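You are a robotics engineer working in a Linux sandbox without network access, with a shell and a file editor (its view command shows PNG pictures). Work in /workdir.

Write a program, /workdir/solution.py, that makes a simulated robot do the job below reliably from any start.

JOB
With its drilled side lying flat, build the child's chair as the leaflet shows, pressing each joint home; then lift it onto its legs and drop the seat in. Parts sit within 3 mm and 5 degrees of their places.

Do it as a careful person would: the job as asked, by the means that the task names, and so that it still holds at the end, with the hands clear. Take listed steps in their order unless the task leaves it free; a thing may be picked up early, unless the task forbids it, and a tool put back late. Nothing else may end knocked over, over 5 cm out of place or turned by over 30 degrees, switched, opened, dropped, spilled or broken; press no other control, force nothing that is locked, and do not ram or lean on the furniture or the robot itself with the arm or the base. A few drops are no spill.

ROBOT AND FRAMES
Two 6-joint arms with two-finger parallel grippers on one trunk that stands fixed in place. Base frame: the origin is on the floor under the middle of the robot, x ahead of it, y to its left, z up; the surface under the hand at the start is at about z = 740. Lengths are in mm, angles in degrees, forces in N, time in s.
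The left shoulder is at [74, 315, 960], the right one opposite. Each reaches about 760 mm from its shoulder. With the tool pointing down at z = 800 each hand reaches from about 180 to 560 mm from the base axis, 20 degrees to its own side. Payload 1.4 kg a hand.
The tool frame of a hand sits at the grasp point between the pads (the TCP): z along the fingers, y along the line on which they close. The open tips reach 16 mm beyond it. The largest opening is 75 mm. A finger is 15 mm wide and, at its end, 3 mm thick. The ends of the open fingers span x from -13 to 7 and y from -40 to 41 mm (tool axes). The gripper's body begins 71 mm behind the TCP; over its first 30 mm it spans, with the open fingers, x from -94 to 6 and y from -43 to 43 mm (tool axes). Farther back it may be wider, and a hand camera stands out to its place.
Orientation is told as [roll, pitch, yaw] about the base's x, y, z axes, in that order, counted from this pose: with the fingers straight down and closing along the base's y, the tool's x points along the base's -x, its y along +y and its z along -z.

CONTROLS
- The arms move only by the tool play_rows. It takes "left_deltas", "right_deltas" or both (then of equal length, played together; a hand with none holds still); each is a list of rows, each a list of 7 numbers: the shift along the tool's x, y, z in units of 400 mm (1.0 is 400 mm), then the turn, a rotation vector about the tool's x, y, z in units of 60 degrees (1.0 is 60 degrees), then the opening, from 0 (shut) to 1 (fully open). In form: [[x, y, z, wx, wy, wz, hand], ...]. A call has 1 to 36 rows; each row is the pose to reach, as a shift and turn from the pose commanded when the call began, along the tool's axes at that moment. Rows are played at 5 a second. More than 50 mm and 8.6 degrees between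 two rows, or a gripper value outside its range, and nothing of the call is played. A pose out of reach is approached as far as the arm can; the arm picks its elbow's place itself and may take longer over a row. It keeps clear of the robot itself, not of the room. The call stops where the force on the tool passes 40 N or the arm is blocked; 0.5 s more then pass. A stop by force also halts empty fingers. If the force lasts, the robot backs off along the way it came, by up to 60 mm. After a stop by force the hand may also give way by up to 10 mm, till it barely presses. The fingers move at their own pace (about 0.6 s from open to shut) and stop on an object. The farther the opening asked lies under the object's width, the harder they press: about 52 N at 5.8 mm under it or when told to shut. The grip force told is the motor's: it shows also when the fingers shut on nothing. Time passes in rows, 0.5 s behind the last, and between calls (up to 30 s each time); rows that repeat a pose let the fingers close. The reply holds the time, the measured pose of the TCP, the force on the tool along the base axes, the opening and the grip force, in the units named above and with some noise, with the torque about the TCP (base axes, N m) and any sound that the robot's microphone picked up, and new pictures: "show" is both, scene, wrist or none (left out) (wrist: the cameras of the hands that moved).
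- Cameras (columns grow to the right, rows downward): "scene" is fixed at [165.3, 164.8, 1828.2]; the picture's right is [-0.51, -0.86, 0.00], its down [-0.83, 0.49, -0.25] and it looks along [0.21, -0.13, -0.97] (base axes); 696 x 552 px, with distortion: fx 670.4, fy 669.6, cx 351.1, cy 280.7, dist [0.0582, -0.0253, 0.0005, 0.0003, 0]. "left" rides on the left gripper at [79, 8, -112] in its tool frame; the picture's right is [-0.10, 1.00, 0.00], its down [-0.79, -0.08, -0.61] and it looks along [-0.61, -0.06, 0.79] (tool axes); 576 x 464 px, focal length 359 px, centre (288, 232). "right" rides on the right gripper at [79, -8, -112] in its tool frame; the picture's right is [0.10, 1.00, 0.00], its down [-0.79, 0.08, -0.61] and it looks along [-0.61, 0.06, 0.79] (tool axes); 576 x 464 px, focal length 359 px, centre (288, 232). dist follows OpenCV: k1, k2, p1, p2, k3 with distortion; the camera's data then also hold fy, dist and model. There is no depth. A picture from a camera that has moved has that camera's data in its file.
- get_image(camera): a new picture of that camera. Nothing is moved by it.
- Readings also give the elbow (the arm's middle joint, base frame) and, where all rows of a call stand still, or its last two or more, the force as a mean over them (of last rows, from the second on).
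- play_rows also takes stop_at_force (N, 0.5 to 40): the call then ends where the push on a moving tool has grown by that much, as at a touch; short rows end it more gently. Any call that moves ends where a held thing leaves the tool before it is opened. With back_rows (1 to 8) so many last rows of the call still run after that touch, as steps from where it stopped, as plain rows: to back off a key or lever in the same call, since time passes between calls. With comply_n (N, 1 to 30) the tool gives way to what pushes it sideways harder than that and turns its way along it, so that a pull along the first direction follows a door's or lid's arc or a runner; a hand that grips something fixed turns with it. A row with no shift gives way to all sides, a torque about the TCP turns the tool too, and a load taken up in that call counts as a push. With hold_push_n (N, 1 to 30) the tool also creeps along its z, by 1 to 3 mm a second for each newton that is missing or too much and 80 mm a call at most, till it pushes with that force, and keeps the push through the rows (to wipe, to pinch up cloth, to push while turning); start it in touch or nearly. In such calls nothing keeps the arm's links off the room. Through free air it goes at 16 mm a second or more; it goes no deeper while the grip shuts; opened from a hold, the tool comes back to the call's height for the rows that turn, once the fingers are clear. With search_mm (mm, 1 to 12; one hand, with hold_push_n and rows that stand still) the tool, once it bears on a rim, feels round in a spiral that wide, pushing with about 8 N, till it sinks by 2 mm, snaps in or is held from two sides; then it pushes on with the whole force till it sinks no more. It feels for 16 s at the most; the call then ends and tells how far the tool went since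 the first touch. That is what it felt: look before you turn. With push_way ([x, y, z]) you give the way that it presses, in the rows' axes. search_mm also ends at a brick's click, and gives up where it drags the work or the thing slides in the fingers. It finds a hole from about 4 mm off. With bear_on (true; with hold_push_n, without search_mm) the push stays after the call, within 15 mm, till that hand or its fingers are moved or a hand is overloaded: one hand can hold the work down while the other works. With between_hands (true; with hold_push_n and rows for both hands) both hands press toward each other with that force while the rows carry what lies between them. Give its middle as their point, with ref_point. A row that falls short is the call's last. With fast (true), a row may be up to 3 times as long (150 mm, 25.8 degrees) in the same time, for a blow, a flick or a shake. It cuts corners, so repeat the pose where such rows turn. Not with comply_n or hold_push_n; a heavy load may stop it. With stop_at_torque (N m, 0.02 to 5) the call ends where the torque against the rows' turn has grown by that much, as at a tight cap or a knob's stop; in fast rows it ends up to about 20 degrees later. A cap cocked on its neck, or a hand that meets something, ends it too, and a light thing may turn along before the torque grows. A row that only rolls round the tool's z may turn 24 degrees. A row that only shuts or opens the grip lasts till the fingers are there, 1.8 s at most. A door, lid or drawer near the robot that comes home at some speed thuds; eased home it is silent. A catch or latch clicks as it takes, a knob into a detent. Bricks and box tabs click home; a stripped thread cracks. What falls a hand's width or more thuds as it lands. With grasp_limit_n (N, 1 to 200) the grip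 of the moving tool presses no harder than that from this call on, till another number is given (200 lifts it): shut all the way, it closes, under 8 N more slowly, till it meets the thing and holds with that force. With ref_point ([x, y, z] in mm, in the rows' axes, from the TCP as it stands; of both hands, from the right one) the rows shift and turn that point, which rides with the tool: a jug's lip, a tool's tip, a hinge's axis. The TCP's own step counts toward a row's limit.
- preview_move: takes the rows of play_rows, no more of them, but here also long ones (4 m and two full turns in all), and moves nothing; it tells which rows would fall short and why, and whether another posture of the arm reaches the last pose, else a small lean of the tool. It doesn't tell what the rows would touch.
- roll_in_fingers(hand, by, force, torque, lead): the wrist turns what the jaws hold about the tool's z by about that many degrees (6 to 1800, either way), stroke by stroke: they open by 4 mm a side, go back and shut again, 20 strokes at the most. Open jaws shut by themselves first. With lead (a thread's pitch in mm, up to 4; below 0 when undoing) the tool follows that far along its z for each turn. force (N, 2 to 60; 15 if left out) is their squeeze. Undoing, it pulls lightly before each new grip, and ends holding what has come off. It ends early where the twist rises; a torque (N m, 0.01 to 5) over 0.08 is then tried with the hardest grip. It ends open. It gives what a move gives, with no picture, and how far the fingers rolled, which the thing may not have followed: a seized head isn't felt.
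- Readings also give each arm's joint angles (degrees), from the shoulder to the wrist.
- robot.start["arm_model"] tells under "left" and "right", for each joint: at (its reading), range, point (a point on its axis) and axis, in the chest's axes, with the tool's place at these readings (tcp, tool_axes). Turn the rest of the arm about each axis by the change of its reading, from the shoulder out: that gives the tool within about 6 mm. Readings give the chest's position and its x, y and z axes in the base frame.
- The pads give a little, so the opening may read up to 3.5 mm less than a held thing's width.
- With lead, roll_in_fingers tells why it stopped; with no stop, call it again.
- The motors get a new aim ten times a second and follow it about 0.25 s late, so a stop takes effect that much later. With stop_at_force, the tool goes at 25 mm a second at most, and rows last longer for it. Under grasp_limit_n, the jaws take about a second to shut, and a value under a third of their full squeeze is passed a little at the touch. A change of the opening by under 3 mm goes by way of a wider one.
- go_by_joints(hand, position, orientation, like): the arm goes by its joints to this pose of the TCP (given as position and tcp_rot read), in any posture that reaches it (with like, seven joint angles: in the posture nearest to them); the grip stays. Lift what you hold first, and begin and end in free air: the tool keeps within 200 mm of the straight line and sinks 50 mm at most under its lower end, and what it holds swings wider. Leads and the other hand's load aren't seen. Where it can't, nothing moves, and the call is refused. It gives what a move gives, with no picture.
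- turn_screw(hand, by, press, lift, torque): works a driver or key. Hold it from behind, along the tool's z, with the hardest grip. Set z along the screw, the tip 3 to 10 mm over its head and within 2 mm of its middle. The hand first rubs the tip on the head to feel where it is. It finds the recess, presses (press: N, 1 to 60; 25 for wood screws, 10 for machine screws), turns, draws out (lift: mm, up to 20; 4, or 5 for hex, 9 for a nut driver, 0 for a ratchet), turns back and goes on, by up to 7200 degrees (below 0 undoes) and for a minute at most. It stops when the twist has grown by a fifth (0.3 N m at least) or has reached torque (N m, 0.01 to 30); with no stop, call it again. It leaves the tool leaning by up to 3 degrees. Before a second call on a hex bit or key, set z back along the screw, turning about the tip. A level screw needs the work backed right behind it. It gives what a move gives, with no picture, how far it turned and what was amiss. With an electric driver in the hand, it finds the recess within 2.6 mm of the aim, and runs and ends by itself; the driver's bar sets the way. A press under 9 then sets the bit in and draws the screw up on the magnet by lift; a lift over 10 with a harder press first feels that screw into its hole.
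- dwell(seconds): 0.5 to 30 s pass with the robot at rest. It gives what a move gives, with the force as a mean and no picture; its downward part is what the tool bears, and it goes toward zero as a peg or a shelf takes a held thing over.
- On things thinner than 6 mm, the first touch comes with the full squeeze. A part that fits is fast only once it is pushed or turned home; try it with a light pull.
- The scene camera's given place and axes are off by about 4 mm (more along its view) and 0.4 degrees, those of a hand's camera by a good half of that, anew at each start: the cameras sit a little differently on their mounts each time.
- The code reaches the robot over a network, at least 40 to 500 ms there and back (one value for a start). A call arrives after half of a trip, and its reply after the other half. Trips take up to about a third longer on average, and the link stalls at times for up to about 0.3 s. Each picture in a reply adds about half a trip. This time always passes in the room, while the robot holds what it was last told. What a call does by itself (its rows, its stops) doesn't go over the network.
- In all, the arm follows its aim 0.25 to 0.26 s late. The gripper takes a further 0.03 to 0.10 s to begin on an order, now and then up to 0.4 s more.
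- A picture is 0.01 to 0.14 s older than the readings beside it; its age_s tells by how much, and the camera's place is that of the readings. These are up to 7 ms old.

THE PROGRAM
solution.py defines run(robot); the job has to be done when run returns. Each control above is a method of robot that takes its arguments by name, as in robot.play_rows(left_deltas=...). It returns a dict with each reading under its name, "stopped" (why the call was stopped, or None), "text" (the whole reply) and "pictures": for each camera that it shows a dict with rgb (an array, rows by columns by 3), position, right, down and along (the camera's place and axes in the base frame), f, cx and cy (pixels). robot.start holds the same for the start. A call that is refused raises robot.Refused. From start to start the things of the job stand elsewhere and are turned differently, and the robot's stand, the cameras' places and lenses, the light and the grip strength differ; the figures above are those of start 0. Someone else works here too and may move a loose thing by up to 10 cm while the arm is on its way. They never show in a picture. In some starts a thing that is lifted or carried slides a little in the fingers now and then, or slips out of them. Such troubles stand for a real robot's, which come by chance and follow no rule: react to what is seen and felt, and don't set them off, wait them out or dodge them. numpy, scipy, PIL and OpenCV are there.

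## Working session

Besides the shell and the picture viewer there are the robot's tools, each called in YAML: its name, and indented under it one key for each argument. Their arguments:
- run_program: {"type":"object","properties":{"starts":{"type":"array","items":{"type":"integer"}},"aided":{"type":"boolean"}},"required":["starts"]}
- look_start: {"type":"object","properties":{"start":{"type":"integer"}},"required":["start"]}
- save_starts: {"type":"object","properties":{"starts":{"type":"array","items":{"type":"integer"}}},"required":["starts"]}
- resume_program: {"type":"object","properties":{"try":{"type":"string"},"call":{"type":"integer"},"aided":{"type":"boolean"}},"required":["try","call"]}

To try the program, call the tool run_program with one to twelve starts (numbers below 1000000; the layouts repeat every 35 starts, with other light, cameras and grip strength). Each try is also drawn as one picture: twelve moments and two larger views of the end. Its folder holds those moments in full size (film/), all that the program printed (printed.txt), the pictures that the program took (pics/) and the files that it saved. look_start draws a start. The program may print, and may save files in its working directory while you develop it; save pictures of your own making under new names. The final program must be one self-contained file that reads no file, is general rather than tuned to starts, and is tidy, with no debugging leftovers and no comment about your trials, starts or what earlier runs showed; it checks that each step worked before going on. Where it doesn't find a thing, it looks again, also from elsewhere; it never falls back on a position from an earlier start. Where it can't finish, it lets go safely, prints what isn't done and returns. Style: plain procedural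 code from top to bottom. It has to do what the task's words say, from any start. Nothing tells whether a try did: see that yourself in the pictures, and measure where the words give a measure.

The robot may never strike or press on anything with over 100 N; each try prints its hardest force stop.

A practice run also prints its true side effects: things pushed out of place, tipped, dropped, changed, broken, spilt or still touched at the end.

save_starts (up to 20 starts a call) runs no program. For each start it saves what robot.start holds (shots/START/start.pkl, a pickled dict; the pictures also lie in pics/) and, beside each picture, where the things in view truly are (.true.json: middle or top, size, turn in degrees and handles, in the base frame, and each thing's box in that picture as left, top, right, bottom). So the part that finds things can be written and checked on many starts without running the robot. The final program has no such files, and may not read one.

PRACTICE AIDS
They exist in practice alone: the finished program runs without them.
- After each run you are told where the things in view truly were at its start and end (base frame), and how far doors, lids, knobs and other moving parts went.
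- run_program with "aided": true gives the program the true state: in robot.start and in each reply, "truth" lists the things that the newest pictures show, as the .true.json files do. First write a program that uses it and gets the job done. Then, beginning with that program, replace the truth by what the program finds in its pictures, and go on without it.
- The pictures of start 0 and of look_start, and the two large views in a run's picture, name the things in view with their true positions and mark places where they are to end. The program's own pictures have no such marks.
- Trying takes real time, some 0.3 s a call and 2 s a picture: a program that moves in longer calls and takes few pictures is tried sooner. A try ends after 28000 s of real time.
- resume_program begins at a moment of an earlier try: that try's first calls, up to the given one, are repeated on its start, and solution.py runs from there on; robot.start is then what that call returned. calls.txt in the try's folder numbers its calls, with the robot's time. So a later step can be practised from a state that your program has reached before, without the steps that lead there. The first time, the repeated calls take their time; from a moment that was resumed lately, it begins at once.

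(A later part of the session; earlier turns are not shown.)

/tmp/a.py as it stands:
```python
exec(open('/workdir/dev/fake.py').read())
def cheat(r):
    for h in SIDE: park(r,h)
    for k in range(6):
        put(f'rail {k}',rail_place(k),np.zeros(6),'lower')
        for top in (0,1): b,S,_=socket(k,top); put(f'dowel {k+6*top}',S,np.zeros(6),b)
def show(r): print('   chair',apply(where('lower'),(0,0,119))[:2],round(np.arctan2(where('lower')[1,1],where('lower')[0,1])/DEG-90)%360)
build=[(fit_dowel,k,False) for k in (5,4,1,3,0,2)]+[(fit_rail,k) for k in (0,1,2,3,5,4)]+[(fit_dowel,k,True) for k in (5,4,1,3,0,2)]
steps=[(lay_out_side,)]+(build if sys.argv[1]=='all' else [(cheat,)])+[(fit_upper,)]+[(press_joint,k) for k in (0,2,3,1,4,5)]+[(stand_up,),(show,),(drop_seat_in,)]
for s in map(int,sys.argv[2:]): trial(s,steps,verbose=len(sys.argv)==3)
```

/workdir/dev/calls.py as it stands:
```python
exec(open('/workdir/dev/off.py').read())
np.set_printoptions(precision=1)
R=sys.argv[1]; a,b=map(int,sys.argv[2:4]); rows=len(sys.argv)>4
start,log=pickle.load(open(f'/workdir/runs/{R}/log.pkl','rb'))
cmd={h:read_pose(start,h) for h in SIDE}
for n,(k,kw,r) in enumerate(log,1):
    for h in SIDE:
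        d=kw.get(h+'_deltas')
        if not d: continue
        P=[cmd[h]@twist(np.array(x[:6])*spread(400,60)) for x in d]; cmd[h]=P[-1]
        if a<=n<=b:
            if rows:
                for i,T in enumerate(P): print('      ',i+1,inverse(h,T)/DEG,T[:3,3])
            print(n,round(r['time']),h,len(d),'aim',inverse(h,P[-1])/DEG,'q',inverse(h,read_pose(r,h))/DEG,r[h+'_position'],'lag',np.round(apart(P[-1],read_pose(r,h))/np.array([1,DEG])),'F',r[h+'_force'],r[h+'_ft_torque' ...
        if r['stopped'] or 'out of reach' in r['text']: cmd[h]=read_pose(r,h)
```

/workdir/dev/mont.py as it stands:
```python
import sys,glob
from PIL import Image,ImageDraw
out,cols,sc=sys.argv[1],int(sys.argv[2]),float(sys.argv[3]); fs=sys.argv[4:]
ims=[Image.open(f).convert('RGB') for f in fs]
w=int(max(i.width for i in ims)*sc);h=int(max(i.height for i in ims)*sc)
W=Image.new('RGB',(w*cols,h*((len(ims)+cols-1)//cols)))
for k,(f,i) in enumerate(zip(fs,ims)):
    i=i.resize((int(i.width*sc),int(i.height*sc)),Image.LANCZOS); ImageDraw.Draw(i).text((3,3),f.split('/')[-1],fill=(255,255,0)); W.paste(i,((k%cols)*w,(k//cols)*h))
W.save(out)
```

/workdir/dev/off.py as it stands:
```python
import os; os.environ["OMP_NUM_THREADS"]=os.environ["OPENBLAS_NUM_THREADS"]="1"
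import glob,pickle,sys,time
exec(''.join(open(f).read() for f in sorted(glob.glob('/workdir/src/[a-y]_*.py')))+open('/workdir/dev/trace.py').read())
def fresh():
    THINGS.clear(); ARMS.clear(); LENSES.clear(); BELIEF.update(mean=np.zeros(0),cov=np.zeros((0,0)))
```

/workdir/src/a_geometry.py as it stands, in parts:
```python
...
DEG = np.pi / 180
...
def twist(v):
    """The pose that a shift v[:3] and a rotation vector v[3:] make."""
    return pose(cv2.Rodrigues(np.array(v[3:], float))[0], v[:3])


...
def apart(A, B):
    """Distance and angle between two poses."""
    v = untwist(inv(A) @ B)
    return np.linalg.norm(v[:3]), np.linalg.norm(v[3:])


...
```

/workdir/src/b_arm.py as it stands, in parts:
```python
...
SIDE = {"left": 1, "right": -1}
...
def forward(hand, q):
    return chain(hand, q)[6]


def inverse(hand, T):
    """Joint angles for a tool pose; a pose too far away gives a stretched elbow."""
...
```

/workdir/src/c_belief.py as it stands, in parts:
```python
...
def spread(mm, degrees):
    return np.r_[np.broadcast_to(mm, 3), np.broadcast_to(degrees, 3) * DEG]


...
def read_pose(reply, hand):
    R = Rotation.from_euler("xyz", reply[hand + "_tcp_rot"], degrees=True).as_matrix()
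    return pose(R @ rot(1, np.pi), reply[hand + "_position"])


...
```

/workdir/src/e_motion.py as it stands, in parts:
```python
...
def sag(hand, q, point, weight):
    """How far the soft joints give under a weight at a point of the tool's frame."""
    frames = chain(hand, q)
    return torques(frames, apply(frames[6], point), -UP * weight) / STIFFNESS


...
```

```bash
cd /workdir && grep -h " left \[\]" runs/0{19,20,21,22}_*/notes.txt | cut -c1-150 | head -50; grep -v -E " ease |cand" runs/022_start7/notes.txt | awk '/STEP stand_up/{f=1} f' | cut -c1-250 | head -90; python3 dev/calls.py 022_start7 509 516
```

```text
[433s c123] left [] [  0.48  -1.44   0.07   0.65  -0.62 120.1 ] |rail 0 T[377, 13, 869] y-151 t0 d[-2.6 -0.5 -1. ] |lower T[404, -82, 749] y-90 t0 d[-
[527s c151] left [] [ 1.73  2.74  0.15 -0.47  1.71 75.43] |rail 1 T[375, -180, 869] y164 t0 d[-0.8  1.8 -0.7] |lower T[404, -84, 749] y-90 t0 d[-2.7 -
[737s c207] left [] [-0.    0.13 -0.   -0.09  0.01 89.1 ] |- |lower T[402, -85, 749] y-90 t0 d[-2.8 -0.4  0.2]
[552s c187] left [] [-0.09 -0.31  0.38  0.07  0.11 15.9 ] |rail 1 T[378, -58, 869] y107 t0 d[ 0.1  0.6 -0.4] |lower T[401, 40, 749] y-87 t0 d[0.1 0.1 
[819s c261] left [] [  0.17  -0.36   0.23   0.17   0.11 -15.82] |rail 3 T[293, -63, 869] y78 t0 d[-0.5  0.1 -0.4] |lower T[402, 40, 749] y-87 t0 d[-0.
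[1032s c339] left [] [ 0.12 -0.21  0.    0.14  0.02 44.59] |rail 5 T[575, -47, 869] y138 t0 d[-0.   0.2 -0.7] |lower T[402, 40, 749] y-87 t0 d[-0.5 -0
[1246s c403] left [] [-0.67 -1.78  0.51  0.65 -0.8  59.18] |rail 4 T[491, -52, 869] y152 t0 d[-1.2 -1.6 -0.4] |lower T[400, 39, 749] y-87 t0 d[0.4 0.4
[456s c136] left [] [ -0.84  -0.65   0.33   0.22  -0.17 -18.63] |rail 0 T[354, 70, 869] y76 t0 d[-1.4 -1.6 -0.7] |lower T[384, -25, 749] y-89 t0 d[-2.
[545s c166] left [] [  0.51   0.29  -0.06   0.14   0.29 -27.52] |rail 1 T[356, -121, 869] y61 t0 d[-1.  -1.4 -0.7] |lower T[383, -25, 749] y-89 t0 d[-
[795s c235] left [] [-8.68  4.68  0.   -5.61 -1.84 91.13] |rail 3 T[260, -115, 869] y-178 t7 d[-2.4 -4.9 -0.5] |lower T[382, -26, 749] y-89 t0 d[-1.3 
[403s c138] left [] [  0.52   0.89   0.23  -0.6   -0.09 -74.88] |rail 0 T[353, 120, 869] y15 t0 d[ 4.6 -5.  -1. ] |lower T[380, 24, 749] y-90 t0 d[ 3.
[636s c211] left [] [ -0.39   0.09  -0.    -0.17   0.04 119.23] |rail 3 T[264, -72, 869] y-151 t0 d[ 2.3 -5.  -0.9] |lower T[379, 24, 749] y-90 t0 d[ 
[756s c250] left [] [ 0.34 -0.01 -0.    0.01  0.15 30.9 ] |rail 5 T[548, -72, 869] y120 t0 d[ 3.1 -7.7 -0.8] |lower T[380, 23, 749] y-90 t0 d[ 3.6 -5.
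[841s c279] left [] [  0.46   0.65   0.01   0.04   0.49 104.48] |rail 4 T[466, -72, 869] y-165 t0 d[ 2.2 -5.6 -0.6] |lower T[380, 24, 749] y-90 t0 d[ 
[387s c126] left [] [ -0.53   1.47   0.07  -0.71   0.64 135.42] |rail 0 T[355, 78, 869] y-136 t0 d[ 0.1 -0.2 -1. ] |lower T[383, -18, 749] y-90 t0 d[ 
[466s c152] left [] [ 0.54  1.94  0.15 -0.35  0.94 90.63] |rail 1 T[354, -117, 869] y-180 t0 d[ 0.1  0.3 -0.8] |lower T[382, -21, 749] y-90 t0 d[-0.2 
[675s c212] left [] [ 0.1   0.42 -0.   -0.17  0.18 89.14] |- |lower T[381, -21, 749] y-90 t0 d[-0.2 -2.4  0.1]
[842s c263] left [] [-0.09  0.01  0.51 -0.06 -0.05 29.96] |rail 5 T[548, -118, 869] y120 t0 d[-0.3 -2.5 -0.4] |lower T[380, -22, 749] y-90 t0 d[ 0.7 -
[975s c307] left [] [-0.73 -0.68 -0.    0.15 -0.44 60.15] |rail 4 T[465, -118, 869] y150 t0 d[-0.5 -3.  -0.8] |lower T[381, -22, 749] y-90 t0 d[-0.7 -
[390s c128] left [] [ 5.66 -4.63  0.39  2.51  2.93  1.46] |rail 0 T[349, 153, 869] y89 t5 d[ 9.8 -1.9 -0.7] |lower T[376, 66, 749] y-87 t0 d[ 5.4 -6.4
[472s c158] left [] [ 0.47  0.27  0.36 -0.1   0.36 15.67] |rail 1 T[354, -31, 869] y108 t0 d[-0.4  1.2 -0.4] |lower T[376, 66, 749] y-87 t0 d[0.  1.3 
[713s c233] left [] [  5.87  -4.45  -0.05   1.4    3.47 -17.51] |rail 3 T[277, -42, 868] y75 t0 d[-6.3  3.8  0.1] |lower T[375, 67, 749] y-87 t0 d[-0.
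[757s c249] left [] [ 6.57 -1.53  0.03  0.45  3.35 -1.2 ] |rail 3 T[278, -36, 868] y92 t0 d[-6.6  0.8  0.3] |lower T[375, 67, 749] y-87 t0 d[-0.3  0.5
[796s c264] left [] [ 0.    0.    0.    0.    0.   -0.06] |rail 3 T[277, -37, 868] y92 t0 d[-13.6   3.2   0.2] |lower T[375, 66, 749] y-87 t0 d[-1.1  
[886s c284] left [] [ 6.6   0.11  0.09 -0.01  3.38  0.47] |rail 3 T[256, -32, 868] y87 t0 d[-6.8  3.1  0.3] |lower T[363, 61, 749] y-93 t0 d[-1.1  0.7
[926s c299] left [] [ 0.    0.    0.    0.    0.   -0.07] |rail 3 T[254, -32, 868] y85 t0 d[-13.9   4.1   0.1] |lower T[361, 60, 749] y-93 t0 d[-0.6  
[415s c138] left [] [ -1.75   3.78   0.12  -2.02   1.52 121.43] |rail 0 T[350, 80, 869] y-150 t0 d[ 1.4 -1.6 -1.2] |lower T[378, -16, 749] y-90 t0 d[ 
[498s c167] left [] [ -0.01  -0.52   0.2    0.23   0.14 -30.59] |rail 1 T[350, -114, 869] y60 t0 d[ 1.7 -6.1 -0.7] |lower T[377, -18, 749] y-90 t0 d[ 
[690s c227] left [] [ -0.2    0.25   0.    -0.22   0.03 120.32] |rail 3 T[262, -115, 869] y-148 t0 d[ 1.4 -4.8 -0.9] |lower T[376, -18, 749] y-90 t0 d
[820s c270] left [] [ 0.2  -0.39 -0.    0.21  0.05 30.42] |rail 5 T[546, -113, 869] y121 t0 d[ 1.1 -7.4 -0.7] |lower T[376, -19, 749] y-89 t0 d[ 3.1 -
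[908s c299] left [] [ 5.85 -8.86  0.24  6.29 -1.   87.42] |rail 4 T[469, -122, 869] y178 t6 d[ 1.3 -5.9 -0.6] |lower T[377, -18, 749] y-89 t0 d[ 2.1 -
[385s c124] left [] [ -0.27  -0.38   0.11   0.12  -0.11 121.18] |rail 0 T[387, 2, 869] y-147 t0 d[-6.   6.2 -0.9] |lower T[420, -93, 749] y-87 t0 d[-5
[468s c152] left [] [-0.84  0.12  0.18 -0.29 -0.52 74.84] |rail 1 T[396, -191, 869] y169 t0 d[-5.4  6.2 -0.7] |lower T[420, -94, 749] y-87 t0 d[-6.5  
[793s c254] left [] [ 1.16  0.58  1.07 -0.14  0.73 29.45] |rail 5 T[592, -180, 869] y122 t0 d[-5.4  7.1  0.5] |lower T[418, -94, 749] y-87 t0 d[-5.4  
[876s c281] left [] [ 0.29 -0.43  1.25  0.33 -0.04 29.78] |- |lower T[418, -93, 749] y-87 t0 d[-4.5  7.   0.1]
[1489s c504] STEP stand_up ()
[1489s c504] way? plan right 1.68 [-0.    0.14 -0.99] [-28. -34. 238.] [ 28.79  53.07  91.6  -59.38 -53.84  90.89] [13.29  2.21 93.38 80.42 -7.63 92.4 ]
[1489s c504] way? plan right 1.61 [-0.    0.14 -0.99] [-28. -34. 238.] [ 28.79  53.07  91.6  -59.38 -53.84  90.89] [ 17.91  15.23  78.2   80.66  -7.42 105.45]
[1489s c504] way? plan right 1.61 [-0.    0.14 -0.99] [-28. -34. 238.] [ 28.79  53.07  91.6  -59.38 -53.84  90.89] [ 17.91  15.23  78.2   80.66  -7.42 105.45]
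[1489s c504] plan lower right 1.61 [-0.    0.14 -0.99] [-28. -34. 238.] [ 29.  59.  91. -64. -54.  91.] [ 18.  14.  88.  72.  -7. 105.]
[1524s c505]   view 253 right 6 
[1527s c506]   view 254 right 6 
[1527s c506] doubt [0.2  0.22 0.32]
[1531s c508] grasped lower 35.7 |lower T[419, -94, 749] y-87 t0 d[-5.2  7.5  0.3]
[1535s c509]   view 255 right 5 lower:0.98
[1535s c509] lifted |lower T[430, -91, 790] y-87 t2 d[-2.8  8.3  2.5] [ 393.66 -122.08 1030.26] [ 1.3  0.4 -8.2] (array([-14.86,  18.97, 118.96]), np.float64(9.217781856))
[1554s c511]    >> stopped in row 36 (right hand): the arm was blocked; the commanded pose is now the measured one
[1564s c513]    >> stopped in row 36 (right hand): the arm was blocked; the commanded pose is now the measured one
[1567s c515]    >> stopped in row 6 (right hand): the arm was blocked; the commanded pose is now the measured one
[1567s c515] SETBACK stand_up () the right arm is held up on its way
[1567s c515] CHECKPOINT setback
[1595s c520]   view 256 right 5 lower:0.98
[1595s c520] hover [ 5.02  0.85 39.97 -0.74  0.11  0.71] |lower T[422, -93, 787] y-86 t1 d[-3.3  7.6  2.3]
[1601s c522] down [ 5.48  2.65  3.36  0.34 -0.66 -0.04] |lower T[422, -92, 751] y-87 t0 d[-2.9  8.5  1.7]
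[1608s c525]   view 257 right 6 
[1608s c525] REVIEW []
[1612s c527]   view 258 scene 10 rail 2:0.55
[1612s c527] way? plan right 2.18 [-0.    0.14 -0.99] [-28. -34. 238.] [ 28.78  53.07  91.59 -59.38 -53.85  90.88] [ 30.11   8.83  86.04  79.12  -7.52 106.47]
[1612s c527] way? plan right 1.92 [-0.    0.14 -0.99] [-28. -34. 238.] [ 28.78  53.07  91.59 -59.38 -53.85  90.88] [ 18.01  15.25  78.15  80.72  -7.44 105.49]
[1612s c527] way? plan right 2.37 [-0.    0.14 -0.99] [-28. -34. 238.] [ 28.78  53.07  91.59 -59.38 -53.85  90.88] [ 18.01  15.25  78.15  80.72  -7.44 105.49]
[1612s c527] plan lower right 2.37 [-0.    0.14 -0.99] [-28. -34. 238.] [ 29.  59.  91. -64. -54.  91.] [ 18.  14.  88.  72.  -7. 106.]
[1646s c528]   view 259 right 6 
[1649s c529]   view 260 right 6 
[1649s c529] doubt [0.17 0.19 0.27]
[1653s c531] grasped lower 35.7 |lower T[420, -94, 749] y-87 t0 d[-5.8  7.4  0.3]
[1657s c532]   view 261 right 5 lower:0.97
[1657s c532] lifted |lower T[429, -92, 791] y-87 t1 d[-3.3  8.6  2.6] [ 392.4  -121.9  1029.84] [-1.6 -0.3 -9.1] (array([-15.23,  19.38, 117.31]), np.float64(9.217781856))
[1678s c534]    >> stopped in row 36 (right hand): the arm was blocked; the commanded pose is now the measured one
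[1687s c536]    >> stopped in row 36 (right hand): the arm was blocked; the commanded pose is now the measured one
[1690s c538]    >> stopped in row 5 (right hand): the arm was blocked; the commanded pose is now the measured one
[1690s c538] SETBACK stand_up () the right arm is held up on its way
[1690s c538] CHECKPOINT setback
[1717s c543]   view 262 right 5 lower:0.97
[1717s c543] hover [ 4.3   3.87 43.31  0.33  0.27  0.47] |lower T[422, -92, 790] y-86 t1 d[-3.7  9.5  2.6]
[1723s c545] down [ 5.4   2.37  3.55  0.27 -0.71 -0.12] |lower T[423, -93, 751] y-87 t0 d[-3.5  9.1  1.9]
[1730s c548]   view 263 right 6 
[1730s c548] REVIEW []
[1734s c550]   view 264 scene 10 rail 2:0.50
[1734s c550] way? plan right 2.54 [-0.    0.14 -0.99] [-28. -34. 238.] [ 28.77  53.06  91.6  -59.39 -53.86  90.89] [  42.16   13.37   80.47   79.88    7.82 -106.98]
[1734s c550] way? plan right 3.16 [ 0.    0.28 -0.96] [-28. -34. 238.] [ 30.13  50.9   96.45 -62.67 -75.61 -88.63] [26.08  7.11 85.52 67.85  3.74 12.55]
[1734s c550] way? plan right 3.23 [-0.77 -0.   -0.64] [-27.  96. 119.] [ 66.91  43.82  55.32  38.54 -14.55 -17.16] [ -0.46  58.32  55.16  57.71 -49.58  96.77]
[1734s c550] way? plan right 3.23 [ 0.    0.28 -0.96] [-28. -34. 238.] [ 30.13  50.9   96.45 -62.67 -75.61 -88.63] [ 27.61  19.63  69.28  80.34 -14.32 -63.81]
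[1734s c550] way? plan right 2.93 [-0.    0.14 -0.99] [-28. -34. 238.] [ 28.77  53.06  91.6  -59.39 -53.86  90.89] [ 17.93  15.08  78.36  80.65  -7.43 105.87]
[1734s c550] way? plan right 3.1 [-0.    0.14 -0.99] [-28. -34. 238.] [ 28.77  53.06  91.6  -59.39 -53.86  90.89] [ 17.93  15.08  78.36  80.65  -7.43 105.87]
[1734s c550] plan lower right 3.1 [-0.    0.14 -0.99] [-28. -34. 238.] [ 29.  59.  91. -64. -54.  91.] [ 18.  14.  88.  72.  -7. 106.]
[1768s c551]   view 265 right 6 
[1771s c552]   view 266 right 6 
[1771s c552] doubt [0.16 0.18 0.26]
[1776s c554] grasped lower 35.7 |lower T[420, -95, 749] y-87 t0 d[-5.8  8.   0.4]
[1779s c555]   view 267 right 5 lower:0.97
[1779s c555] lifted |lower T[429, -91, 790] y-87 t1 d[-2.5  8.2  2.1] [ 393.36 -120.76 1029.18] [-1.2  1.3 -9.1] (array([-16.1 ,  18.48, 117.99]), np.float64(9.217781856))
[1800s c557]    >> stopped in row 36 (right hand): the arm was blocked; the commanded pose is now the measured one
[1809s c559]    >> stopped in row 36 (right hand): the arm was blocked; the commanded pose is now the measured one
[1812s c561]    >> stopped in row 6 (right hand): the arm was blocked; the commanded pose is now the measured one
[1812s c561] SETBACK stand_up () the right arm is held up on its way
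[1812s c561] CHECKPOINT setback
[1845s c567]   view 268 right 5 lower:0.97
[1845s c567] hover [ 4.29  2.37 42.73  0.38 -0.18  0.04] |lower T[422, -93, 790] y-87 t0 d[-3.6  8.6  2.1]
[1851s c569] down [ 5.43  1.22  3.41  0.27 -0.76 -0.03] |lower T[422, -93, 751] y-87 t0 d[-2.4  7.5  1.8]
[1858s c572]   view 269 right 6 seat:0.68
[1858s c572] REVIEW []
[1863s c574]   view 270 scene 10 rail 2:0.50
[1863s c574] way? plan right 3.02 [-0.77 -0.   -0.64] [-27.  96. 119.] [ 66.89  43.81  55.33  38.54 -14.56 -17.18] [ -3.02  38.6   91.1   47.47 -49.71  89.09]
[1863s c574] way? plan right 3.2 [-0.    0.14 -0.99] [-28. -34. 238.] [ 28.75  53.07  91.6  -59.39 -53.88  90.89] [ 17.73  15.15  78.27  80.69  -7.44 105.71]
[1863s c574] way? plan right 3.39 [ 0.    0.41 -0.91] [-28. -34. 238.] [ 34.82  43.07 113.49 -72.38 -78.93 -88.1 ] [ 23.89  16.44  74.15  76.38 -22.14 -66.56]
[1863s c574] plan lower right 3.39 [ 0.    0.41 -0.91] [-28. -34. 238.] [ 35.  50. 113. -78. -79. -88.] [ 24.  15.  85.  67. -22. -67.]
[1898s c575]   view 271 right 3 
[1898s c575] SETBACK stand_up () lower is not where it was
[1898s c575] CHECKPOINT setback
[1898s c575] REVIEW ['lower']
[1904s c577]   view 272 scene 10 rail 2:0.45
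[1910s c578]   view 273 right 12 tray:0.63 rail 4:0.59 rail 5:0.32 dowel 2:0.22 dowel 4:0.25 dowel 5:0.17
[1922s c579]   view 274 right 10 tray:0.46
[1922s c579] found again lower True [415.11 -88.08 749.33] [415.24 -88.23 749.  ] |lower T[420, -96, 749] y-87 t0 d[-4.8  7.8 -0. ]
[1922s c579] way? plan right 2.37 [-0.77 -0.   -0.64] [-27.  96. 119.] [ 66.93  43.8   55.36  38.66 -14.51 -17.11] [  0.26  52.54  66.18  64.71 -49.34  81.44]
[1922s c579] way? plan right 2.65 [-0.    0.14 -0.99] [-28. -34. 238.] [ 28.79  53.07  91.63 -59.26 -53.81  90.95] [ 17.76  15.16  78.34  80.78  -7.36 105.76]
[1922s c579] way? plan right 2.87 [-0.    0.14 -0.99] [-28. -34. 238.] [ 28.79  53.07  91.63 -59.26 -53.81  90.95] [ 17.76  15.16  78.34  80.78  -7.36 105.76]
[1922s c579] plan lower right 2.87 [-0.    0.14 -0.99] [-28. -34. 238.] [ 29.  59.  91. -64. -54.  91.] [ 18.  14.  88.  72.  -7. 106.]
[1957s c580]   view 275 right 6 
[1960s c581]   view 276 right 6 
[1960s c581] doubt [0.16 0.17 0.25]
[1965s c583] grasped lower 35.7 |lower T[420, -96, 749] y-87 t0 d[-5.5  8.2  0.1]
[1968s c584]   view 277 right 6 seat:0.62 lower:1.00
[1968s c584] lifted |lower T[430, -94, 791] y-87 t1 d[-3.8  8.3  2.2] [ 393.39 -121.95 1030.  ] [-0.2  0.6 -9.2] (array([-16.42,  18.44, 117.6 ]), np.float64(9.217781856))
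[1995s c587]    >> stopped in row 36 (right hand): the arm was blocked; the commanded pose is now the measured one
509 1535 right 15 aim [ 17.7  12.9  75.2  78.4 -10.5 105.2] q [ 17.7  15.   77.4  80.   -7.4 105.3] [400.8, -124.5, 1034.5] lag [33.  7.] F [1.3, 0.4, -8.2] [0.0, 0.02, -0.07] 35.7 51.2 None
510 1546 right 36 aim [ 35.4  10.8  69.6  60.8 -15.8  74.2] q [ 35.2  13.8  71.9  67.7 -11.4  74.1] [355.5, -0.5, 1084.6] lag [58. 13.] F [1.1, 0.0, -7.9] [-0.42, 0.3, -0.07] 35.7 51.2 None
511 1554 right 36 aim [ 24.7  30.4  64.7  -2.  -58.5  80.2] q [ 24.5  35.9  68.6  16.2 -48.   77.9] [501.0, 68.7, 1083.9] lag [131.  28.] F [1.8, 0.9, -6.0] [-0.81, 0.36, 0.03] 35.7 51.3 stopped in row 36 (right hand): the arm was blocked; the commanded pose is now the measured one
513 1564 right 36 aim [ 27.9  45.7 105.2 -62.4 -48.4  87.7] q [ 28.5  53.3  91.8 -54.8 -53.6  89.3] [474.4, 106.6, 949.8] lag [30.  7.] F [0.2, 0.6, -3.5] [-0.14, -0.03, 0.09] 35.7 50.5 stopped in row 36 (right hand): the arm was blocked; the commanded pose is now the measured one
515 1567 right 6 aim [ 28.6  53.   91.6 -59.  -52.8  90.8] q [ 28.4  53.9  92.1 -55.3 -53.   89.3] [475.7, 106.3, 944.0] lag [21.  4.] F [-0.5, 0.8, -3.0] [-0.17, -0.01, -0.01] 35.7 50.5 stopped in row 6 (right hand): the arm was blocked; the commanded pose is now the measured one
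516 1569 right 6 aim [ 28.4  50.2  89.3 -49.  -52.9  89.2] q [ 28.4  51.8  91.  -49.4 -52.6  88.9] [480.0, 107.4, 955.9] lag [24.  3.] F [-0.8, -0.5, -7.6] [-0.28, -0.15, -0.02] 35.7 50.9 None
```

```bash
cd /workdir && cat > dev/calls.py <<'E'
exec(open('/workdir/dev/off.py').read())
np.set_printoptions(precision=1)
def calls(R):
    start,log=pickle.load(open(f'/workdir/runs/{R}/log.pkl','rb'))
    cmd={h:read_pose(start,h) for h in SIDE}
    for n,(k,kw,r) in enumerate(log,1):
        for h in SIDE:
            d=kw.get(h+'_deltas')
            if k=='go_by_joints' and kw['hand']==h: P=[read_pose({h+'_tcp_rot':kw['orientation'],h+'_position':kw['position']},h)]
            elif d: P=[cmd[h]@twist(np.array(x[:6])*spread(400,60)) for x in d]
            else: continue
            cmd[h]=P[-1]
            yield n,h,P,r
            if r['stopped'] or 'out of reach' in r['text']: cmd[h]=read_pose(r,h)
if len(sys.argv)>3:
    R=sys.argv[1]; a,b=map(int,sys.argv[2:4]); rows=len(sys.argv)>4
    for n,h,P,r in calls(R):
        if a<=n<=b:
            if rows:
                for i,T in enumerate(P): print('      ',i+1,inverse(h,T)/DEG,T[:3,3])
            print(n,round(r['time']),h,len(P),'aim',inverse(h,P[-1])/DEG,'q',inverse(h,read_pose(r,h))/DEG,r[h+'_position'],'lag',np.round(apart(P[-1],read_pose(r,h))/np.array([1,DEG])),'F',r[h+'_force'],r[h+'_ft_torque'],r[h+'_finger_gap'],r[h+'_grip_force'],r['stopped'])
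E
cat > /tmp/lag.py <<'E'
exec(open('/workdir/dev/calls.py').read())
for R in sorted(os.listdir('/workdir/runs')):
    if not os.path.exists(f'/workdir/runs/{R}/log.pkl') or int(R[:3])<12: continue
    for n,h,P,r in calls(R):
        aim=inverse(h,P[-1]); q=inverse(h,read_pose(r,h)); lag=(q-aim)/DEG
        blocked=r['stopped'] and 'blocked' in r['stopped']
        if abs(lag).max()>9.5 or blocked:
            e=''
            if abs(r[h+'_finger_gap']-35.7)<1.5:
                p=aim.copy()
                for _ in range(20): p=aim+sag(h,p,np.array([-15,19,118.]),9.2)
                e=f"pred {(p-aim)/DEG} {np.round(apart(P[-1],forward(h,p))/np.array([1,DEG]))}"
            print(R,n,len(P),'lag',lag,np.round(apart(P[-1],read_pose(r,h))/np.array([1,DEG])),'last step',round(abs(aim-inverse(h,P[max(-2,-len(P))])).max()/DEG,1),e,(r['stopped'] or '')[11:50])
E
python3 /tmp/lag.py | cut -c1-230; grep -v -E " ease |cand" runs/022_start7/notes.txt | awk '/c587\]/{f=1} f' | cut -c1-250 | head -30
```

```text
014_start0 9 15 lag [  0.  -11.1  -8.9 -10.8  -1.4  -0.5] [135.  31.] last step 0.0  row 13 (left hand): the arm was blocked
019_start16 294 16 lag [  0.3 -11.2  -5.9 -14.5   3.2  -3. ] [167.  31.] last step 0.0  row 16 (right hand): the arm was blocke
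021_start16 167 13 lag [ -0.3  -2.6  -2.5 -10.1  -2.1  -1. ] [71. 16.] last step 0.0  
021_start32 425 14 lag [  0.   -6.1  -4.9 -13.1   0.    0.2] [110.  24.] last step 0.0  
021_start32 430 14 lag [ -0.   -6.   -5.1 -16.4   0.2   0.1] [138.  27.] last step 0.0  row 14 (right hand): the arm was blocke
021_start32 439 36 lag [-0.1  5.6 -1.1  9.9  1.9  2.1] [59. 16.] last step 2.0 pred [0.  2.7 2.2 6.  4.  0.5] [52. 12.] 
021_start32 440 36 lag [-0.7  7.5  2.  24.8 10.2  8.1] [172.  43.] last step 1.6 pred [ 0.   3.5  2.9 11.4  5.8  1.4] [95. 20.] row 36 (right hand): the arm was blocke
021_start32 441 36 lag [  3.2  12.  -38.9  53.8  -5.4   8.2] [65. 35.] last step 4.4 pred [ 0.   4.7  3.2 13.2 -0.9  1.6] [124.  22.] row 31 (right hand): the arm was blocke
021_start32 442 31 lag [  0.1  10.6 -10.4  15.8  -6.4   3.8] [108.  20.] last step 0.0 pred [ 0.   4.7  3.1 13.  -1.7  1.6] [122.  22.] row 31 (right hand): the arm was blocke
021_start32 443 36 lag [-0.1 -1.2 15.9  5.7 -6.   1.5] [125.  23.] last step 0.7 pred [ 0.   4.6  3.1 11.6 -4.1  1.7] [117.  21.] row 36 (right hand): the arm was blocke
021_start32 444 36 lag [  2.9 -13.9  35.3   5.4   5.9   0.2] [183.  27.] last step 0.7 pred [ 0.   4.5  3.6 16.3  1.8  1.2] [147.  25.] row 36 (right hand): the arm was blocke
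021_start32 445 36 lag [  1.4 -14.3  35.1   4.5   1.8   2. ] [154.  26.] last step 1.2 pred [ 0.   4.1  3.2 15.7  1.7  1. ] [125.  23.] row 36 (right hand): the arm was blocke
021_start32 446 36 lag [  4.2  10.4 -14.4  17.5   0.4 -10.7] [65. 17.] last step 1.2 pred [ 0.   3.8  2.8 11.1  1.4  0.6] [91. 18.] row 28 (right hand): the arm was blocke
021_start32 447 23 lag [ 0.2 -8.3 27.4  2.  -0.4  2.7] [120.  22.] last step 1.7 pred [ 0.   3.9  2.7 12.4  0.9  1. ] [98. 19.] row 23 (right hand): the arm was blocke
021_start32 452 23 lag [  0.1   6.3 -11.   -1.9  -3.6   2. ] [48.  7.] last step 0.6 pred [ 0.   2.9  2.   3.1  1.3 -0.1] [39.  8.] 
021_start32 453 2 lag [  0.2   3.5 -12.7  -7.7  -3.5   1.7] [89. 17.] last step 0.0  
021_start32 454 23 lag [ -0.2  -2.7  -0.3 -15.   -3.5   1.9] [78. 18.] last step 0.0  
022_start0 470 13 lag [  0.   -5.8  -4.6 -11.1  -0.2   0.1] [104.  21.] last step 0.0  
022_start32 460 13 lag [  0.2  -6.6  -4.1 -11.5   0.3  -0. ] [107.  22.] last step 0.0  
022_start32 507 34 lag [   0.7   -8.2  -10.3   22.4   -7.5 -127.5] [ 56. 131.] last step 0.0  row 13 (right hand): the held thing lef
022_start7 477 14 lag [ -0.1  -6.9  -5.1 -10.1  -0.6   0.1] [98. 22.] last step 0.0  
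022_start7 482 13 lag [  0.   -6.1  -4.6 -10.5  -0.9   0. ] [88. 21.] last step 0.0  
022_start7 492 13 lag [  0.   -5.5  -4.7 -10.3  -0.4   0.1] [83. 20.] last step 0.0  
022_start7 497 14 lag [ -0.   -6.9  -5.3 -10.   -0.2  -0.1] [100.  22.] last step 0.0  
022_start7 502 13 lag [ -0.   -4.4  -3.8 -10.3  -0.4   0. ] [97. 19.] last step 0.0  
022_start7 511 36 lag [-0.2  5.5  3.9 18.2 10.5 -2.3] [131.  28.] last step 4.1 pred [ 0.   4.   3.  10.9  4.7 -1.4] [86. 17.] row 36 (right hand): the arm was blocke
022_start7 512 1 lag [ 0.   4.4  3.2 10.1  7.4 -1.2] [96. 18.] last step 0.0 pred [ 0.   4.1  3.1 11.2  6.3 -1.2] [92. 19.] 
022_start7 513 36 lag [-0.1  4.7  3.1 15.3 -0.8 -3. ] [101.  21.] last step 1.2 pred [ 0.   4.1  2.7 11.4 -1.  -1.6] [82. 17.] row 36 (right hand): the arm was blocke
022_start7 514 1 lag [-0.   3.8  2.7 10.7  0.7 -1.6] [78. 16.] last step 0.0 pred [ 0.   4.1  2.7 11.5  0.1 -1.5] [82. 17.] 
022_start7 515 6 lag [-0.1  5.1  3.1 15.2 -0.1 -3. ] [104.  21.] last step 0.0 pred [ 0.   4.1  2.7 11.4 -1.  -1.6] [82. 17.] row 6 (right hand): the arm was blocked
022_start7 517 1 lag [ 0.   4.1  2.  11.4  0.9 -2.1] [80. 16.] last step 0.0 pred [ 0.   4.1  2.8 11.7  0.1 -1.5] [84. 17.] 
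022_start7 534 36 lag [-0.1  6.1  5.3 21.3 10.3 -2.1] [158.  33.] last step 3.7 pred [ 0.   4.   3.2 12.2  4.  -1.4] [93. 19.] row 36 (right hand): the arm was blocke
022_start7 535 1 lag [ 0.   4.1  3.  11.3  6.4 -1.3] [95. 19.] last step 0.0 pred [ 0.   4.   3.2 12.2  6.  -1.2] [97. 20.] 
022_start7 536 36 lag [ 0.2  4.   3.4 15.2 -0.7 -3.9] [97. 20.] last step 0.0 pred [ 0.   4.1  2.7 11.4 -1.  -1.6] [83. 17.] row 36 (right hand): the arm was blocke
022_start7 537 1 lag [-0.1  4.   2.8 10.2  0.3 -1.3] [79. 16.] last step 0.0 pred [ 0.   4.1  2.7 11.6 -0.  -1.6] [83. 17.] 
022_start7 538 5 lag [ 0.1  4.7  3.2 15.1  0.  -3.3] [101.  20.] last step 0.0 pred [ 0.   4.1  2.7 11.4 -1.  -1.6] [83. 17.] row 5 (right hand): the arm was blocked
022_start7 540 1 lag [ 0.   4.7  2.5 10.8  1.1 -1.6] [87. 17.] last step 0.0 pred [ 0.   4.1  2.8 11.7  0.1 -1.5] [85. 17.] 
022_start7 557 36 lag [-0.   5.5  4.7 18.5 10.  -2.2] [141.  29.] last step 4.9 pred [ 0.   4.1  3.2 12.   4.9 -1.3] [96. 19.] row 36 (right hand): the arm was blocke
022_start7 558 1 lag [ 0.2  4.1  3.  10.5  6.2 -0.9] [93. 18.] last step 0.0 pred [ 0.   4.2  3.2 12.   6.2 -1.2] [99. 19.] 
022_start7 559 36 lag [ 0.2  4.3  3.3 16.3  0.  -3.4] [101.  21.] last step 0.8 pred [ 0.   4.1  2.7 11.3 -1.1 -1.6] [82. 17.] row 36 (right hand): the arm was blocke
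022_start7 560 1 lag [ 0.   3.9  2.7 10.7  0.4 -1.3] [79. 16.] last step 0.0 pred [ 0.   4.1  2.7 11.7  0.2 -1.5] [84. 17.] 
022_start7 561 6 lag [ 0.1  4.8  3.3 14.9  0.3 -3.3] [103.  21.] last step 0.0 pred [ 0.   4.1  2.7 11.3 -1.1 -1.6] [82. 17.] row 6 (right hand): the arm was blocked
022_start7 563 1 lag [ 0.1  4.9  2.7 10.3  1.4 -1.3] [89. 17.] last step 0.0 pred [ 0.   4.1  2.8 11.8  0.  -1.5] [85. 17.] 
022_start7 586 36 lag [-0.2  2.9  3.2  9.7  5.7 -1.4] [78. 16.] last step 2.0 pred [ 0.   3.9  3.  11.2  5.8 -1.4] [88. 18.] 
022_start7 587 36 lag [ 0.1  4.7  2.9 16.2 -1.  -2.8] [102.  22.] last step 1.9 pred [ 0.   4.1  2.7 11.4 -1.1 -1.6] [82. 17.] row 36 (right hand): the arm was blocke
022_start7 588 1 lag [ 0.   3.7  2.6 10.8  0.1 -1.5] [77. 16.] last step 0.0 pred [ 0.   4.1  2.7 11.5  0.2 -1.5] [82. 17.] 
022_start7 589 6 lag [ 0.2  5.2  3.2 15.  -0.4 -2.9] [105.  21.] last step 0.0 pred [ 0.   4.1  2.7 11.4 -1.1 -1.6] [82. 17.] row 6 (right hand): the arm was blocked
022_start7 590 1 lag [ 0.   3.7  2.8 10.6 -0.  -1.7] [78. 16.] last step 0.0 pred [ 0.   4.1  2.7 11.6  0.1 -1.5] [83. 17.] 
022_start7 591 6 lag [ 0.1  5.1  3.2 15.2 -0.  -3.2] [105.  21.] last step 0.0 pred [ 0.   4.1  2.7 11.4 -1.1 -1.6] [82. 17.] row 6 (right hand): the arm was blocked
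[1995s c587]    >> stopped in row 36 (right hand): the arm was blocked; the commanded pose is now the measured one
[1998s c589]    >> stopped in row 6 (right hand): the arm was blocked; the commanded pose is now the measured one
[2002s c591]    >> stopped in row 6 (right hand): the arm was blocked; the commanded pose is now the measured one
[2002s c591] SETBACK stand_up () the right arm is held up on its way
[2002s c591] CHECKPOINT setback
[2002s c591] wall 3081.56 cpu 577.71
[2002s c591] CHECKPOINT end
```

```bash
cd /workdir && cat /tmp/all.sh; cat dev/sim.py dev/fake.py | head -120; grep -v -E "cand" runs/022_start32/notes.txt | awk '/STEP stand_up/{f=1} f' | cut -c1-230
```

```text
#!/bin/bash
# all.sh mode layouts...
m=$1; shift; a=(); b=(); i=0; for s in "$@"; do if ((i%2)); then b+=($s); else a+=($s); fi; i=$((i+1)); done
python3 /tmp/a.py $m ${a[@]} > /tmp/o1.txt 2>&1 & python3 /tmp/a.py $m ${b[@]} > /tmp/o2.txt 2>&1; wait; cat /tmp/o1.txt /tmp/o2.txt | sed -E 's/ j[LR]0\.[0-9]//g'
exec(open('/workdir/dev/off.py').read())
sys.path.insert(0,'/workdir/dev'); from layouts import layout
os.makedirs('/tmp/sim',exist_ok=True); os.chdir('/tmp/sim')
START=pickle.load(open('/workdir/shots/0/start.pkl','rb'))
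np.set_printoptions(precision=0)
def setup(s,seed=0):
    rng=np.random.default_rng(s*100+seed); fresh(); JOB.clear(); JOB['setbacks']=0; begin_belief(START); L=layout(s)
    g=lambda k:[t for t in sorted(L,key=lambda t:-t['centre'][1]) if k in t['name']]
    P=lambda t:pose(rot(2,(t['yaw']+90)*DEG),t['centre'])
    ox,oy=np.array(g('drop-in')[0]['centre'][:2])-(575,-280); Z=np.zeros(6)
    for h in SIDE:
        a=ARMS[h]; BELIEF['mean'][a['at']][:6]=rng.normal(size=6)*(.7,.7,.7,2,2,2)*DEG; a.update(q=REST[h],aim=REST[h],terms=error_terms(h,REST[h],0))
    put('seat',shift(575+ox,-280+oy,809),Z,solids=SEAT); put('lower',P(g('left side')[0]),Z,solids=FRAME)
    for _ in range(200):
        put('upper',pose(rot(2,0),(378+ox+rng.uniform(-30,30),262+oy+rng.uniform(0,8),749)),Z,solids=FRAME)
        if gap_between(placed([(where('upper'),FRAME)]),placed([(where('lower'),FRAME)]),10)>=10: break
    put('tray',shift(494+ox,330+oy,740),Z,solids=TRAY)
    for k,(x,y) in enumerate(SOCKETS): put(f'dowel {k}',shift(x,y,25),Z,'tray',DOWEL)
    for k in range(6):
        if k<2: T=P(g('pine')[k]); y=T[1,3]
        else: y-=rng.uniform(42,62); T=pose(rot(2,rng.normal()*3*DEG),(308+ox+rng.uniform(-32,32),y,740+RAIL_WIDTHS[k]/2))
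        put(f'rail {k}',T@pose(rot(1,-np.pi/2)),Z,solids=RAILS[RAIL_WIDTHS[k]])
    put('room',np.eye(4),Z,solids=[box((645+ox,1000),(-100+oy,430+oy),(740,1000)),box((850+ox,1000),(-700,700),(740,1000)),box((150+ox,900),(-900,-626+oy),(740,810)),box((150+ox,900),(520+oy,900),(740,810))])
    put('seat stand',where('seat'),Z,solids=SEAT_STAND)
    JOB['edge']=150+ox; JOB['table']=(GRID[...,0]>150+ox)&(GRID[...,1]<520+oy)
    return ox,oy
exec(open('/workdir/dev/sim.py').read())
import collections
ROWS=[0]
def play(robot,aims,show='none',**o):
    for h,rows in aims.items():
        a=ARMS[h]; prev=a['aim']
        for q in rows:
            d,an=apart(forward(h,prev),forward(h,q)); prev=q
            assert d<50 and an<8.6*DEG,('step',d,an/DEG)
        a['aim']=q=rows[-1]
        for _ in range(6): q=q+a['aim']-aim_at(h,q)
        a.update(q=q,terms=error_terms(h,q,0),gap=a['opening'] or WIDTH[0]); ROWS[0]+=len(rows)+5
    return {'short':False}
WIDTH=[0]; _grasp=grasp
def grasp(robot,plan,*a): WIDTH[0]=plan.get('width'); return _grasp(robot,plan,*a)
_release=release
def release(*a,**k): r=_release(*a,**k); WIDTH[0]=0; return r
def track(view,names=None): return {n:1 for n in THINGS}
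def view_in(r,c): return {'camera':c}
def picture(r,c): return {'camera':c}
def doubt(*a): return np.zeros(3)
_press=press
def press(*a): HEARD.append('snap'); return _press(*a)
import types; FAKE=types.SimpleNamespace(Refused=KeyError)
def checkpoint(t=''): pass
PLANS=[]
def note(*a):
    if 'plan' in a[0]: PLANS.append(a)
    if a[0]=='way?': PLANS.append(('','x')+a[2:])
def trial(s,steps,seed=0,verbose=False):
    setup(s,seed); PLANS.clear(); ROWS[0]=0; t=time.time(); res='ok'
    try:
        for f,*a in steps: f(None,*a)
    except Mishap as e: res=f'FAIL {f.__name__} {a} {e}'
    fl=lambda p:next((f'{x:.1f}' for x in p if isinstance(x,float)),'')
    print(s,where('lower')[:2,3],res,f'{time.time()-t:.0f}s sim {ROWS[0]/5:.0f}',' '.join(p[1][0]+''.join(x[0].upper() for x in p if isinstance(x,str) and x in SIDE)+fl(p) for p in PLANS),flush=True)
    if verbose:
        for p in PLANS: print('  ',*p)
_route=route
def route(hand,goal,*a):
    try: return _route(hand,goal,*a)
    except Mishap:
        pickle.dump((dump_state(),hand,goal),open(f'/tmp/sim/route{int(time.time()*10)%100000}.pkl','wb')); raise
[1354s c462] STEP stand_up ()
[1354s c462] way? plan left 1.03 [-0.85  0.   -0.53] [-27.  96. 119.] [  0.98  18.76  89.99  61.63 -29.54 -73.76] [-18.46  21.22 127.3   42.79  59.51 -78.01]
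[1354s c462] way? plan left 1.41 [ 0.   -0.53 -0.85] [-28. -34. 238.] [-31.66  47.23 104.88 -62.06 -74.37  87.6 ] [-45.68  26.94  62.65  65.04  23.26  36.63]
[1354s c462] way? plan left 1.41 [ 0.   -0.53 -0.85] [-28. -34. 238.] [-31.66  47.23 104.88 -62.06 -74.37  87.6 ] [-45.68  26.94  62.65  65.04  23.26  36.63]
[1354s c462] plan lower left 1.41 [ 0.   -0.53 -0.85] [-28. -34. 238.] [-32.  54. 104. -68. -74.  88.] [-46.  25.  74.  56.  23.  37.]
[1394s c464]   view 233 left 6 
[1397s c465] ease left [-0.29  0.41 -1.22] [-0.01  0.02  0.21 -0.06  0.14 -0.09] bias [-0.03 -0.16  0.18 -0.12  0.07 -0.14] F [-0.2 -1.4 -0.2]
[1397s c465]   view 234 left 6 
[1397s c465] doubt [0.17 0.27 0.24]
[1400s c466] ease left [ 0.14  2.57 -0.4 ] [ 0.1  -0.2   0.29  0.19 -0.1  -0.06] bias [-0.04 -0.13  0.14 -0.15  0.08 -0.14] F [ 0.2 -0.8  1.3]
[1401s c467] grasped lower 35.5 |lower T[376, -17, 749] y-89 t0 d[ 2.9 -6.1 -0. ]
[1405s c468]   view 235 left 6 lower:0.88 rail 3:0.65
[1405s c468] lifted |lower T[376, -23, 789] y-89 t1 d[ 2.  -5.7  0.8] [ 349.87  -56.6  1028.13] [-1.4  1.1 -9.9] (array([ 60.99,  19.04, 101.54]), np.float64(9.217781856))
[1431s c471]   view 236 left 5 lower:1.00
[1431s c471] hover [40.09  2.71 -1.81  0.53  1.54  1.7 ] |lower T[558, 445, 977] y-13 t88 d[10.7 -7.6  3.1]
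[1434s c472] ease left [0.42 0.5  5.73] [ 0.01 -0.42 -0.18 -1.05 -0.07  0.74] bias [-0.05  0.16  0.26  0.59  0.13 -0.66] F [ 1.6 -0.7 -9. ]
[1437s c473] ease left [1.78 0.24 2.27] [ 0.15 -0.22 -0.23  0.42  0.28  0.28] bias [-0.05  0.16  0.26  0.59  0.13 -0.66] F [ 0.5  0.2 -8.1]
[1437s c473] down [ 3.06 -2.2  -0.68 -0.1  -0.16 -0.22] |lower T[562, 442, 940] y-14 t90 d[11.1 -7.   3.1]
[1440s c474] ease left [-0.84  0.42 -2.1 ] [-0.03  0.22  0.35 -0.53  0.19  0.24] bias [-0.04 -0.13  0.14 -0.15  0.08 -0.14] F [-1.   0.9  0. ]
[1443s c476]   view 237 left 6 
[1443s c476] CHECKPOINT chair stands
[1443s c476] chair [539.1  320.03] 165.0 0.7
[1443s c476] CHECKPOINT stand_up
[1443s c476] STEP drop_seat_in ()
[1443s c476] plan seat right 1.27 [ 0.68  0.72 -0.15] [-103.   -70.    -4.5] [ -23.   44.  127.  -39.  -65. -110.] [ 71.  62.  59. -22.  39. -70.] [ 74.  61.  60. -22.  42. -69.]
[1465s c480]   view 238 right 6 tray:0.68
[1468s c481] ease right [ 0.77 -1.18 -1.46] [-0.03  0.26 -0.48  0.62 -0.16 -0.33] bias [ 0.05  0.13  0.1  -0.39  0.13  0.18] F [ 0.9 -0.1 -0.9]
[1468s c481]   view 239 right 6 tray:0.46
[1468s c481] doubt [0.44 2.   0.23]
[1468s c482]   view 240 scene 10 
[1468s c482] doubt2 [0.31 0.54 0.17]
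[1471s c483] ease right [-0.26 -1.34 -1.4 ] [-0.03  0.2  -0.04 -0.    0.06 -0.03] bias [ 0.05  0.1   0.1  -0.39  0.12  0.19] F [ 0.3  0.2 -2.7]
[1473s c484] ease right [-1.8   1.06 -1.35] [ 0.08  0.15  0.3  -0.3  -0.16  0.22] bias [ 0.04  0.08  0.06 -0.35  0.14  0.16] F [ 1.4 -2.5  0.2]
[1475s c485] ease right [-0.6   0.23 -1.38] [ 0.05  0.25  0.01 -0.22 -0.04  0.13] bias [ 0.04  0.04  0.06 -0.32  0.15  0.14] F [ 1.1  0.5 -3.4]
[1477s c486] grasped seat 8.7 |seat T[628, -279, 803] y-89 t6 d[-2.4 -9.6  6.2]
[1482s c487]   view 241 right 4 seat:0.36
[1482s c487] NOT SLID seat
[1482s c487] lifted |seat T[627, -282, 881] y-89 t9 d[-3.7 -8.6 -9.2] [ 526.35 -360.68  906.51] [ 0.7  0.1 -5. ] (array([  2.5 ,  22.43, 103.17]), np.float64(3.1324968))
[1510s c491]   view 242 right 5 seat:0.52
[1510s c491] NOT SLID seat
[1510s c492]   view 243 scene 6 seat:0.16 upper:0.69
[1510s c492] SLID seat
[1510s c492]   view 244 scene 6 seat:0.85
[1517s c493] ease right [-0.54 -1.36 -2.5 ] [ 0.02 -0.03  0.94 -1.15 -0.14  0.43] bias [ 0.02  0.06 -0.6   0.49  0.25 -0.16] F [ 3.3 13.5 -5.5]
[1517s c493]   view 245 right 6 seat:0.33 rail 2:0.69
[1517s c493] SLID seat
[1517s c493]   view 246 right 6 seat:0.81 rail 2:0.69
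[1517s c494]   view 247 scene 6 seat:0.36 lower:0.62 upper:0.67 rail 4:0.43
[1517s c494] SLID seat
[1517s c494]   view 248 scene 6 seat:0.90 upper:0.66 rail 4:0.44
[1517s c494] look [-8.7  -2.65  0.29 -8.32 -0.95  0.3 ] [1.25 1.04 4.79] |seat T[497, 330, 962] y-104 t2 d[ 9.6 -2.6 -2.5] |lower T[563, 442, 940] y-14 t90 d[ 6.8 -7.   0.1]
[1517s c494] CHECKPOINT seat lined up
[1522s c495] ease right [-3.59  2.06  1.69] [ 0.3  -0.25 -0.07  0.62 -0.04  0.35] bias [ 0.02  0.06 -0.6   0.49  0.25 -0.16] F [ -4.6 -13.9  -0.9]
[1524s c496] ease right [-2.22  1.21  1.39] [ 0.14 -0.13  0.16 -0.28 -0.15  0.16] bias [-0.08  0.15 -0.71  0.68  0.36 -0.27] F [ -3.6 -12.9  -1.5]
[1524s c496]   view 249 right 5 seat:0.56 rail 2:0.65
[1524s c496] SLID seat
[1524s c496]   view 250 right 5 seat:0.76 rail 2:0.65
[1524s c497]   view 251 scene 6 seat:0.86 upper:0.69 rail 4:0.42
[1524s c497] look [14.61  7.91  1.88 18.14  6.44  1.92  9.83  7.06  0.5 ] [1.25 0.59 1.33] |seat T[522, 327, 966] y-104 t2 d[ 5.3 -5.8  6.5] |lower T[563, 441, 940] y-14 t90 d[ 6.9 -6.7  0. ]
[1530s c498] ease right [-2.08  2.56  0.28] [ 0.2   0.3  -0.81  0.79  0.04  0.1 ] bias [-0.22 -0.05 -0.14  0.13  0.32 -0.34] F [-3.2 -9.7 -0.4]
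[1530s c498]   view 252 right 5 seat:0.70 rail 2:0.52
[1530s c499]   view 253 scene 6 seat:0.84 upper:0.68 rail 4:0.37
[1530s c499] look [-0.77  0.14 -0.91 -1.63 -0.07 -0.91 -0.76  0.04 -1.09] [0.86 0.42 0.82] |seat T[530, 328, 953] y-104 t3 d[ 4.8 -6.5  6.1] |lower T[563, 441, 940] y-14 t90 d[ 6.8 -6.7  0.1]
[1532s c500] ease right [ 1.96 -0.57  1.28] [-0.29 -0.07 -0.27  0.55 -0.14  0.07] bias [-0.01 -0.01  0.05 -0.26  0.42 -0.39] F [ 4.  13.8 -5.8]
[1532s c500]   view 254 right 5 seat:0.68 rail 2:0.47
[1532s c501]   view 255 scene 6 seat:0.86 upper:0.62 rail 4:0.32
[1532s c501] look [-0.26 -0.   -0.37 -1.17  0.14 -0.37 -0.26  0.07 -0.25] [0.73 0.39 0.67] |seat T[529, 327, 952] y-104 t3 d[ 5.6 -6.2  7.6] |lower T[563, 441, 940] y-14 t90 d[ 6.9 -6.7  0.1]
[1536s c502] ease right [-0.49  0.78 -0.85] [ 0.05  0.34 -0.3  -0.08  0.03  0.1 ] bias [-0.01 -0.01  0.05 -0.26  0.42 -0.39] F [ 1.9  5.1 -4.2]
[1536s c502] seat down [-3.66  0.64  2.35  0.19  0.02 -0.01] |seat T[530, 327, 934] y-104 t2 d[ 5.1 -6.   7.4]
[1536s c502] CHECKPOINT seat down
[1540s c503] ease right [-1.49 -0.43 -5.06] [ 0.21  0.26  0.49 -0.48  0.09  0.67] bias [ 0.04  0.04  0.06 -0.32  0.15  0.14] F [ 0.2 -3.5 -0.1]
[1543s c506]   view 256 scene 5 seat:0.55
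[1543s c506]   view 257 right 6 seat:0.38 rail 2:0.55
[1543s c506] seat left [-1.21  1.97  0.37  0.    0.45 -0.11] |seat T[524, 324, 942] y-103 t7 d[12.7 -3.  -2.6] |lower T[561, 440, 940] y-14 t90 d[ 7.2 -6.3  0.1]
[1549s c507]    >> stopped in row 13 (right hand): the held thing left the tool; the commanded pose is now the measured one
[1556s c509]   view 258 right 9 upper:0.54 tray:0.70
[1560s c510] ease right [-3.6   2.84 -0.67] [ 0.29  0.24 -0.27 -0.11 -0.11  0.13] bias [ 0.04  0.04  0.06 -0.32  0.15  0.14] F [ 1.2  2.5 -0.2]
[1562s c511]   view 259 right 9 
[1562s c512]   view 260 scene 5 upper:0.69
[1562s c512] seat pushed True [-1.03  1.23 -0.08  0.02 -0.01  0.02] |seat T[531, 326, 928] y-103 t0 d[ 5.9 -6.9 11. ] |lower T[561, 440, 940] y-13 t90 d[ 6.6 -7.2  0.1]
[1562s c512] CHECKPOINT drop_seat_in
[1570s c514]   view 261 scene 5 upper:0.63
[1570s c514] wall 2134.5 cpu 303.84
[1570s c514] CHECKPOINT end
```

```bash
cd /workdir && R=runs/022_start32; python3 dev/mont.py v/m.png 4 0.5 $R/v23[89]* $R/v24[12459]* $R/v25[46789]*
```

```text
(no output)
```

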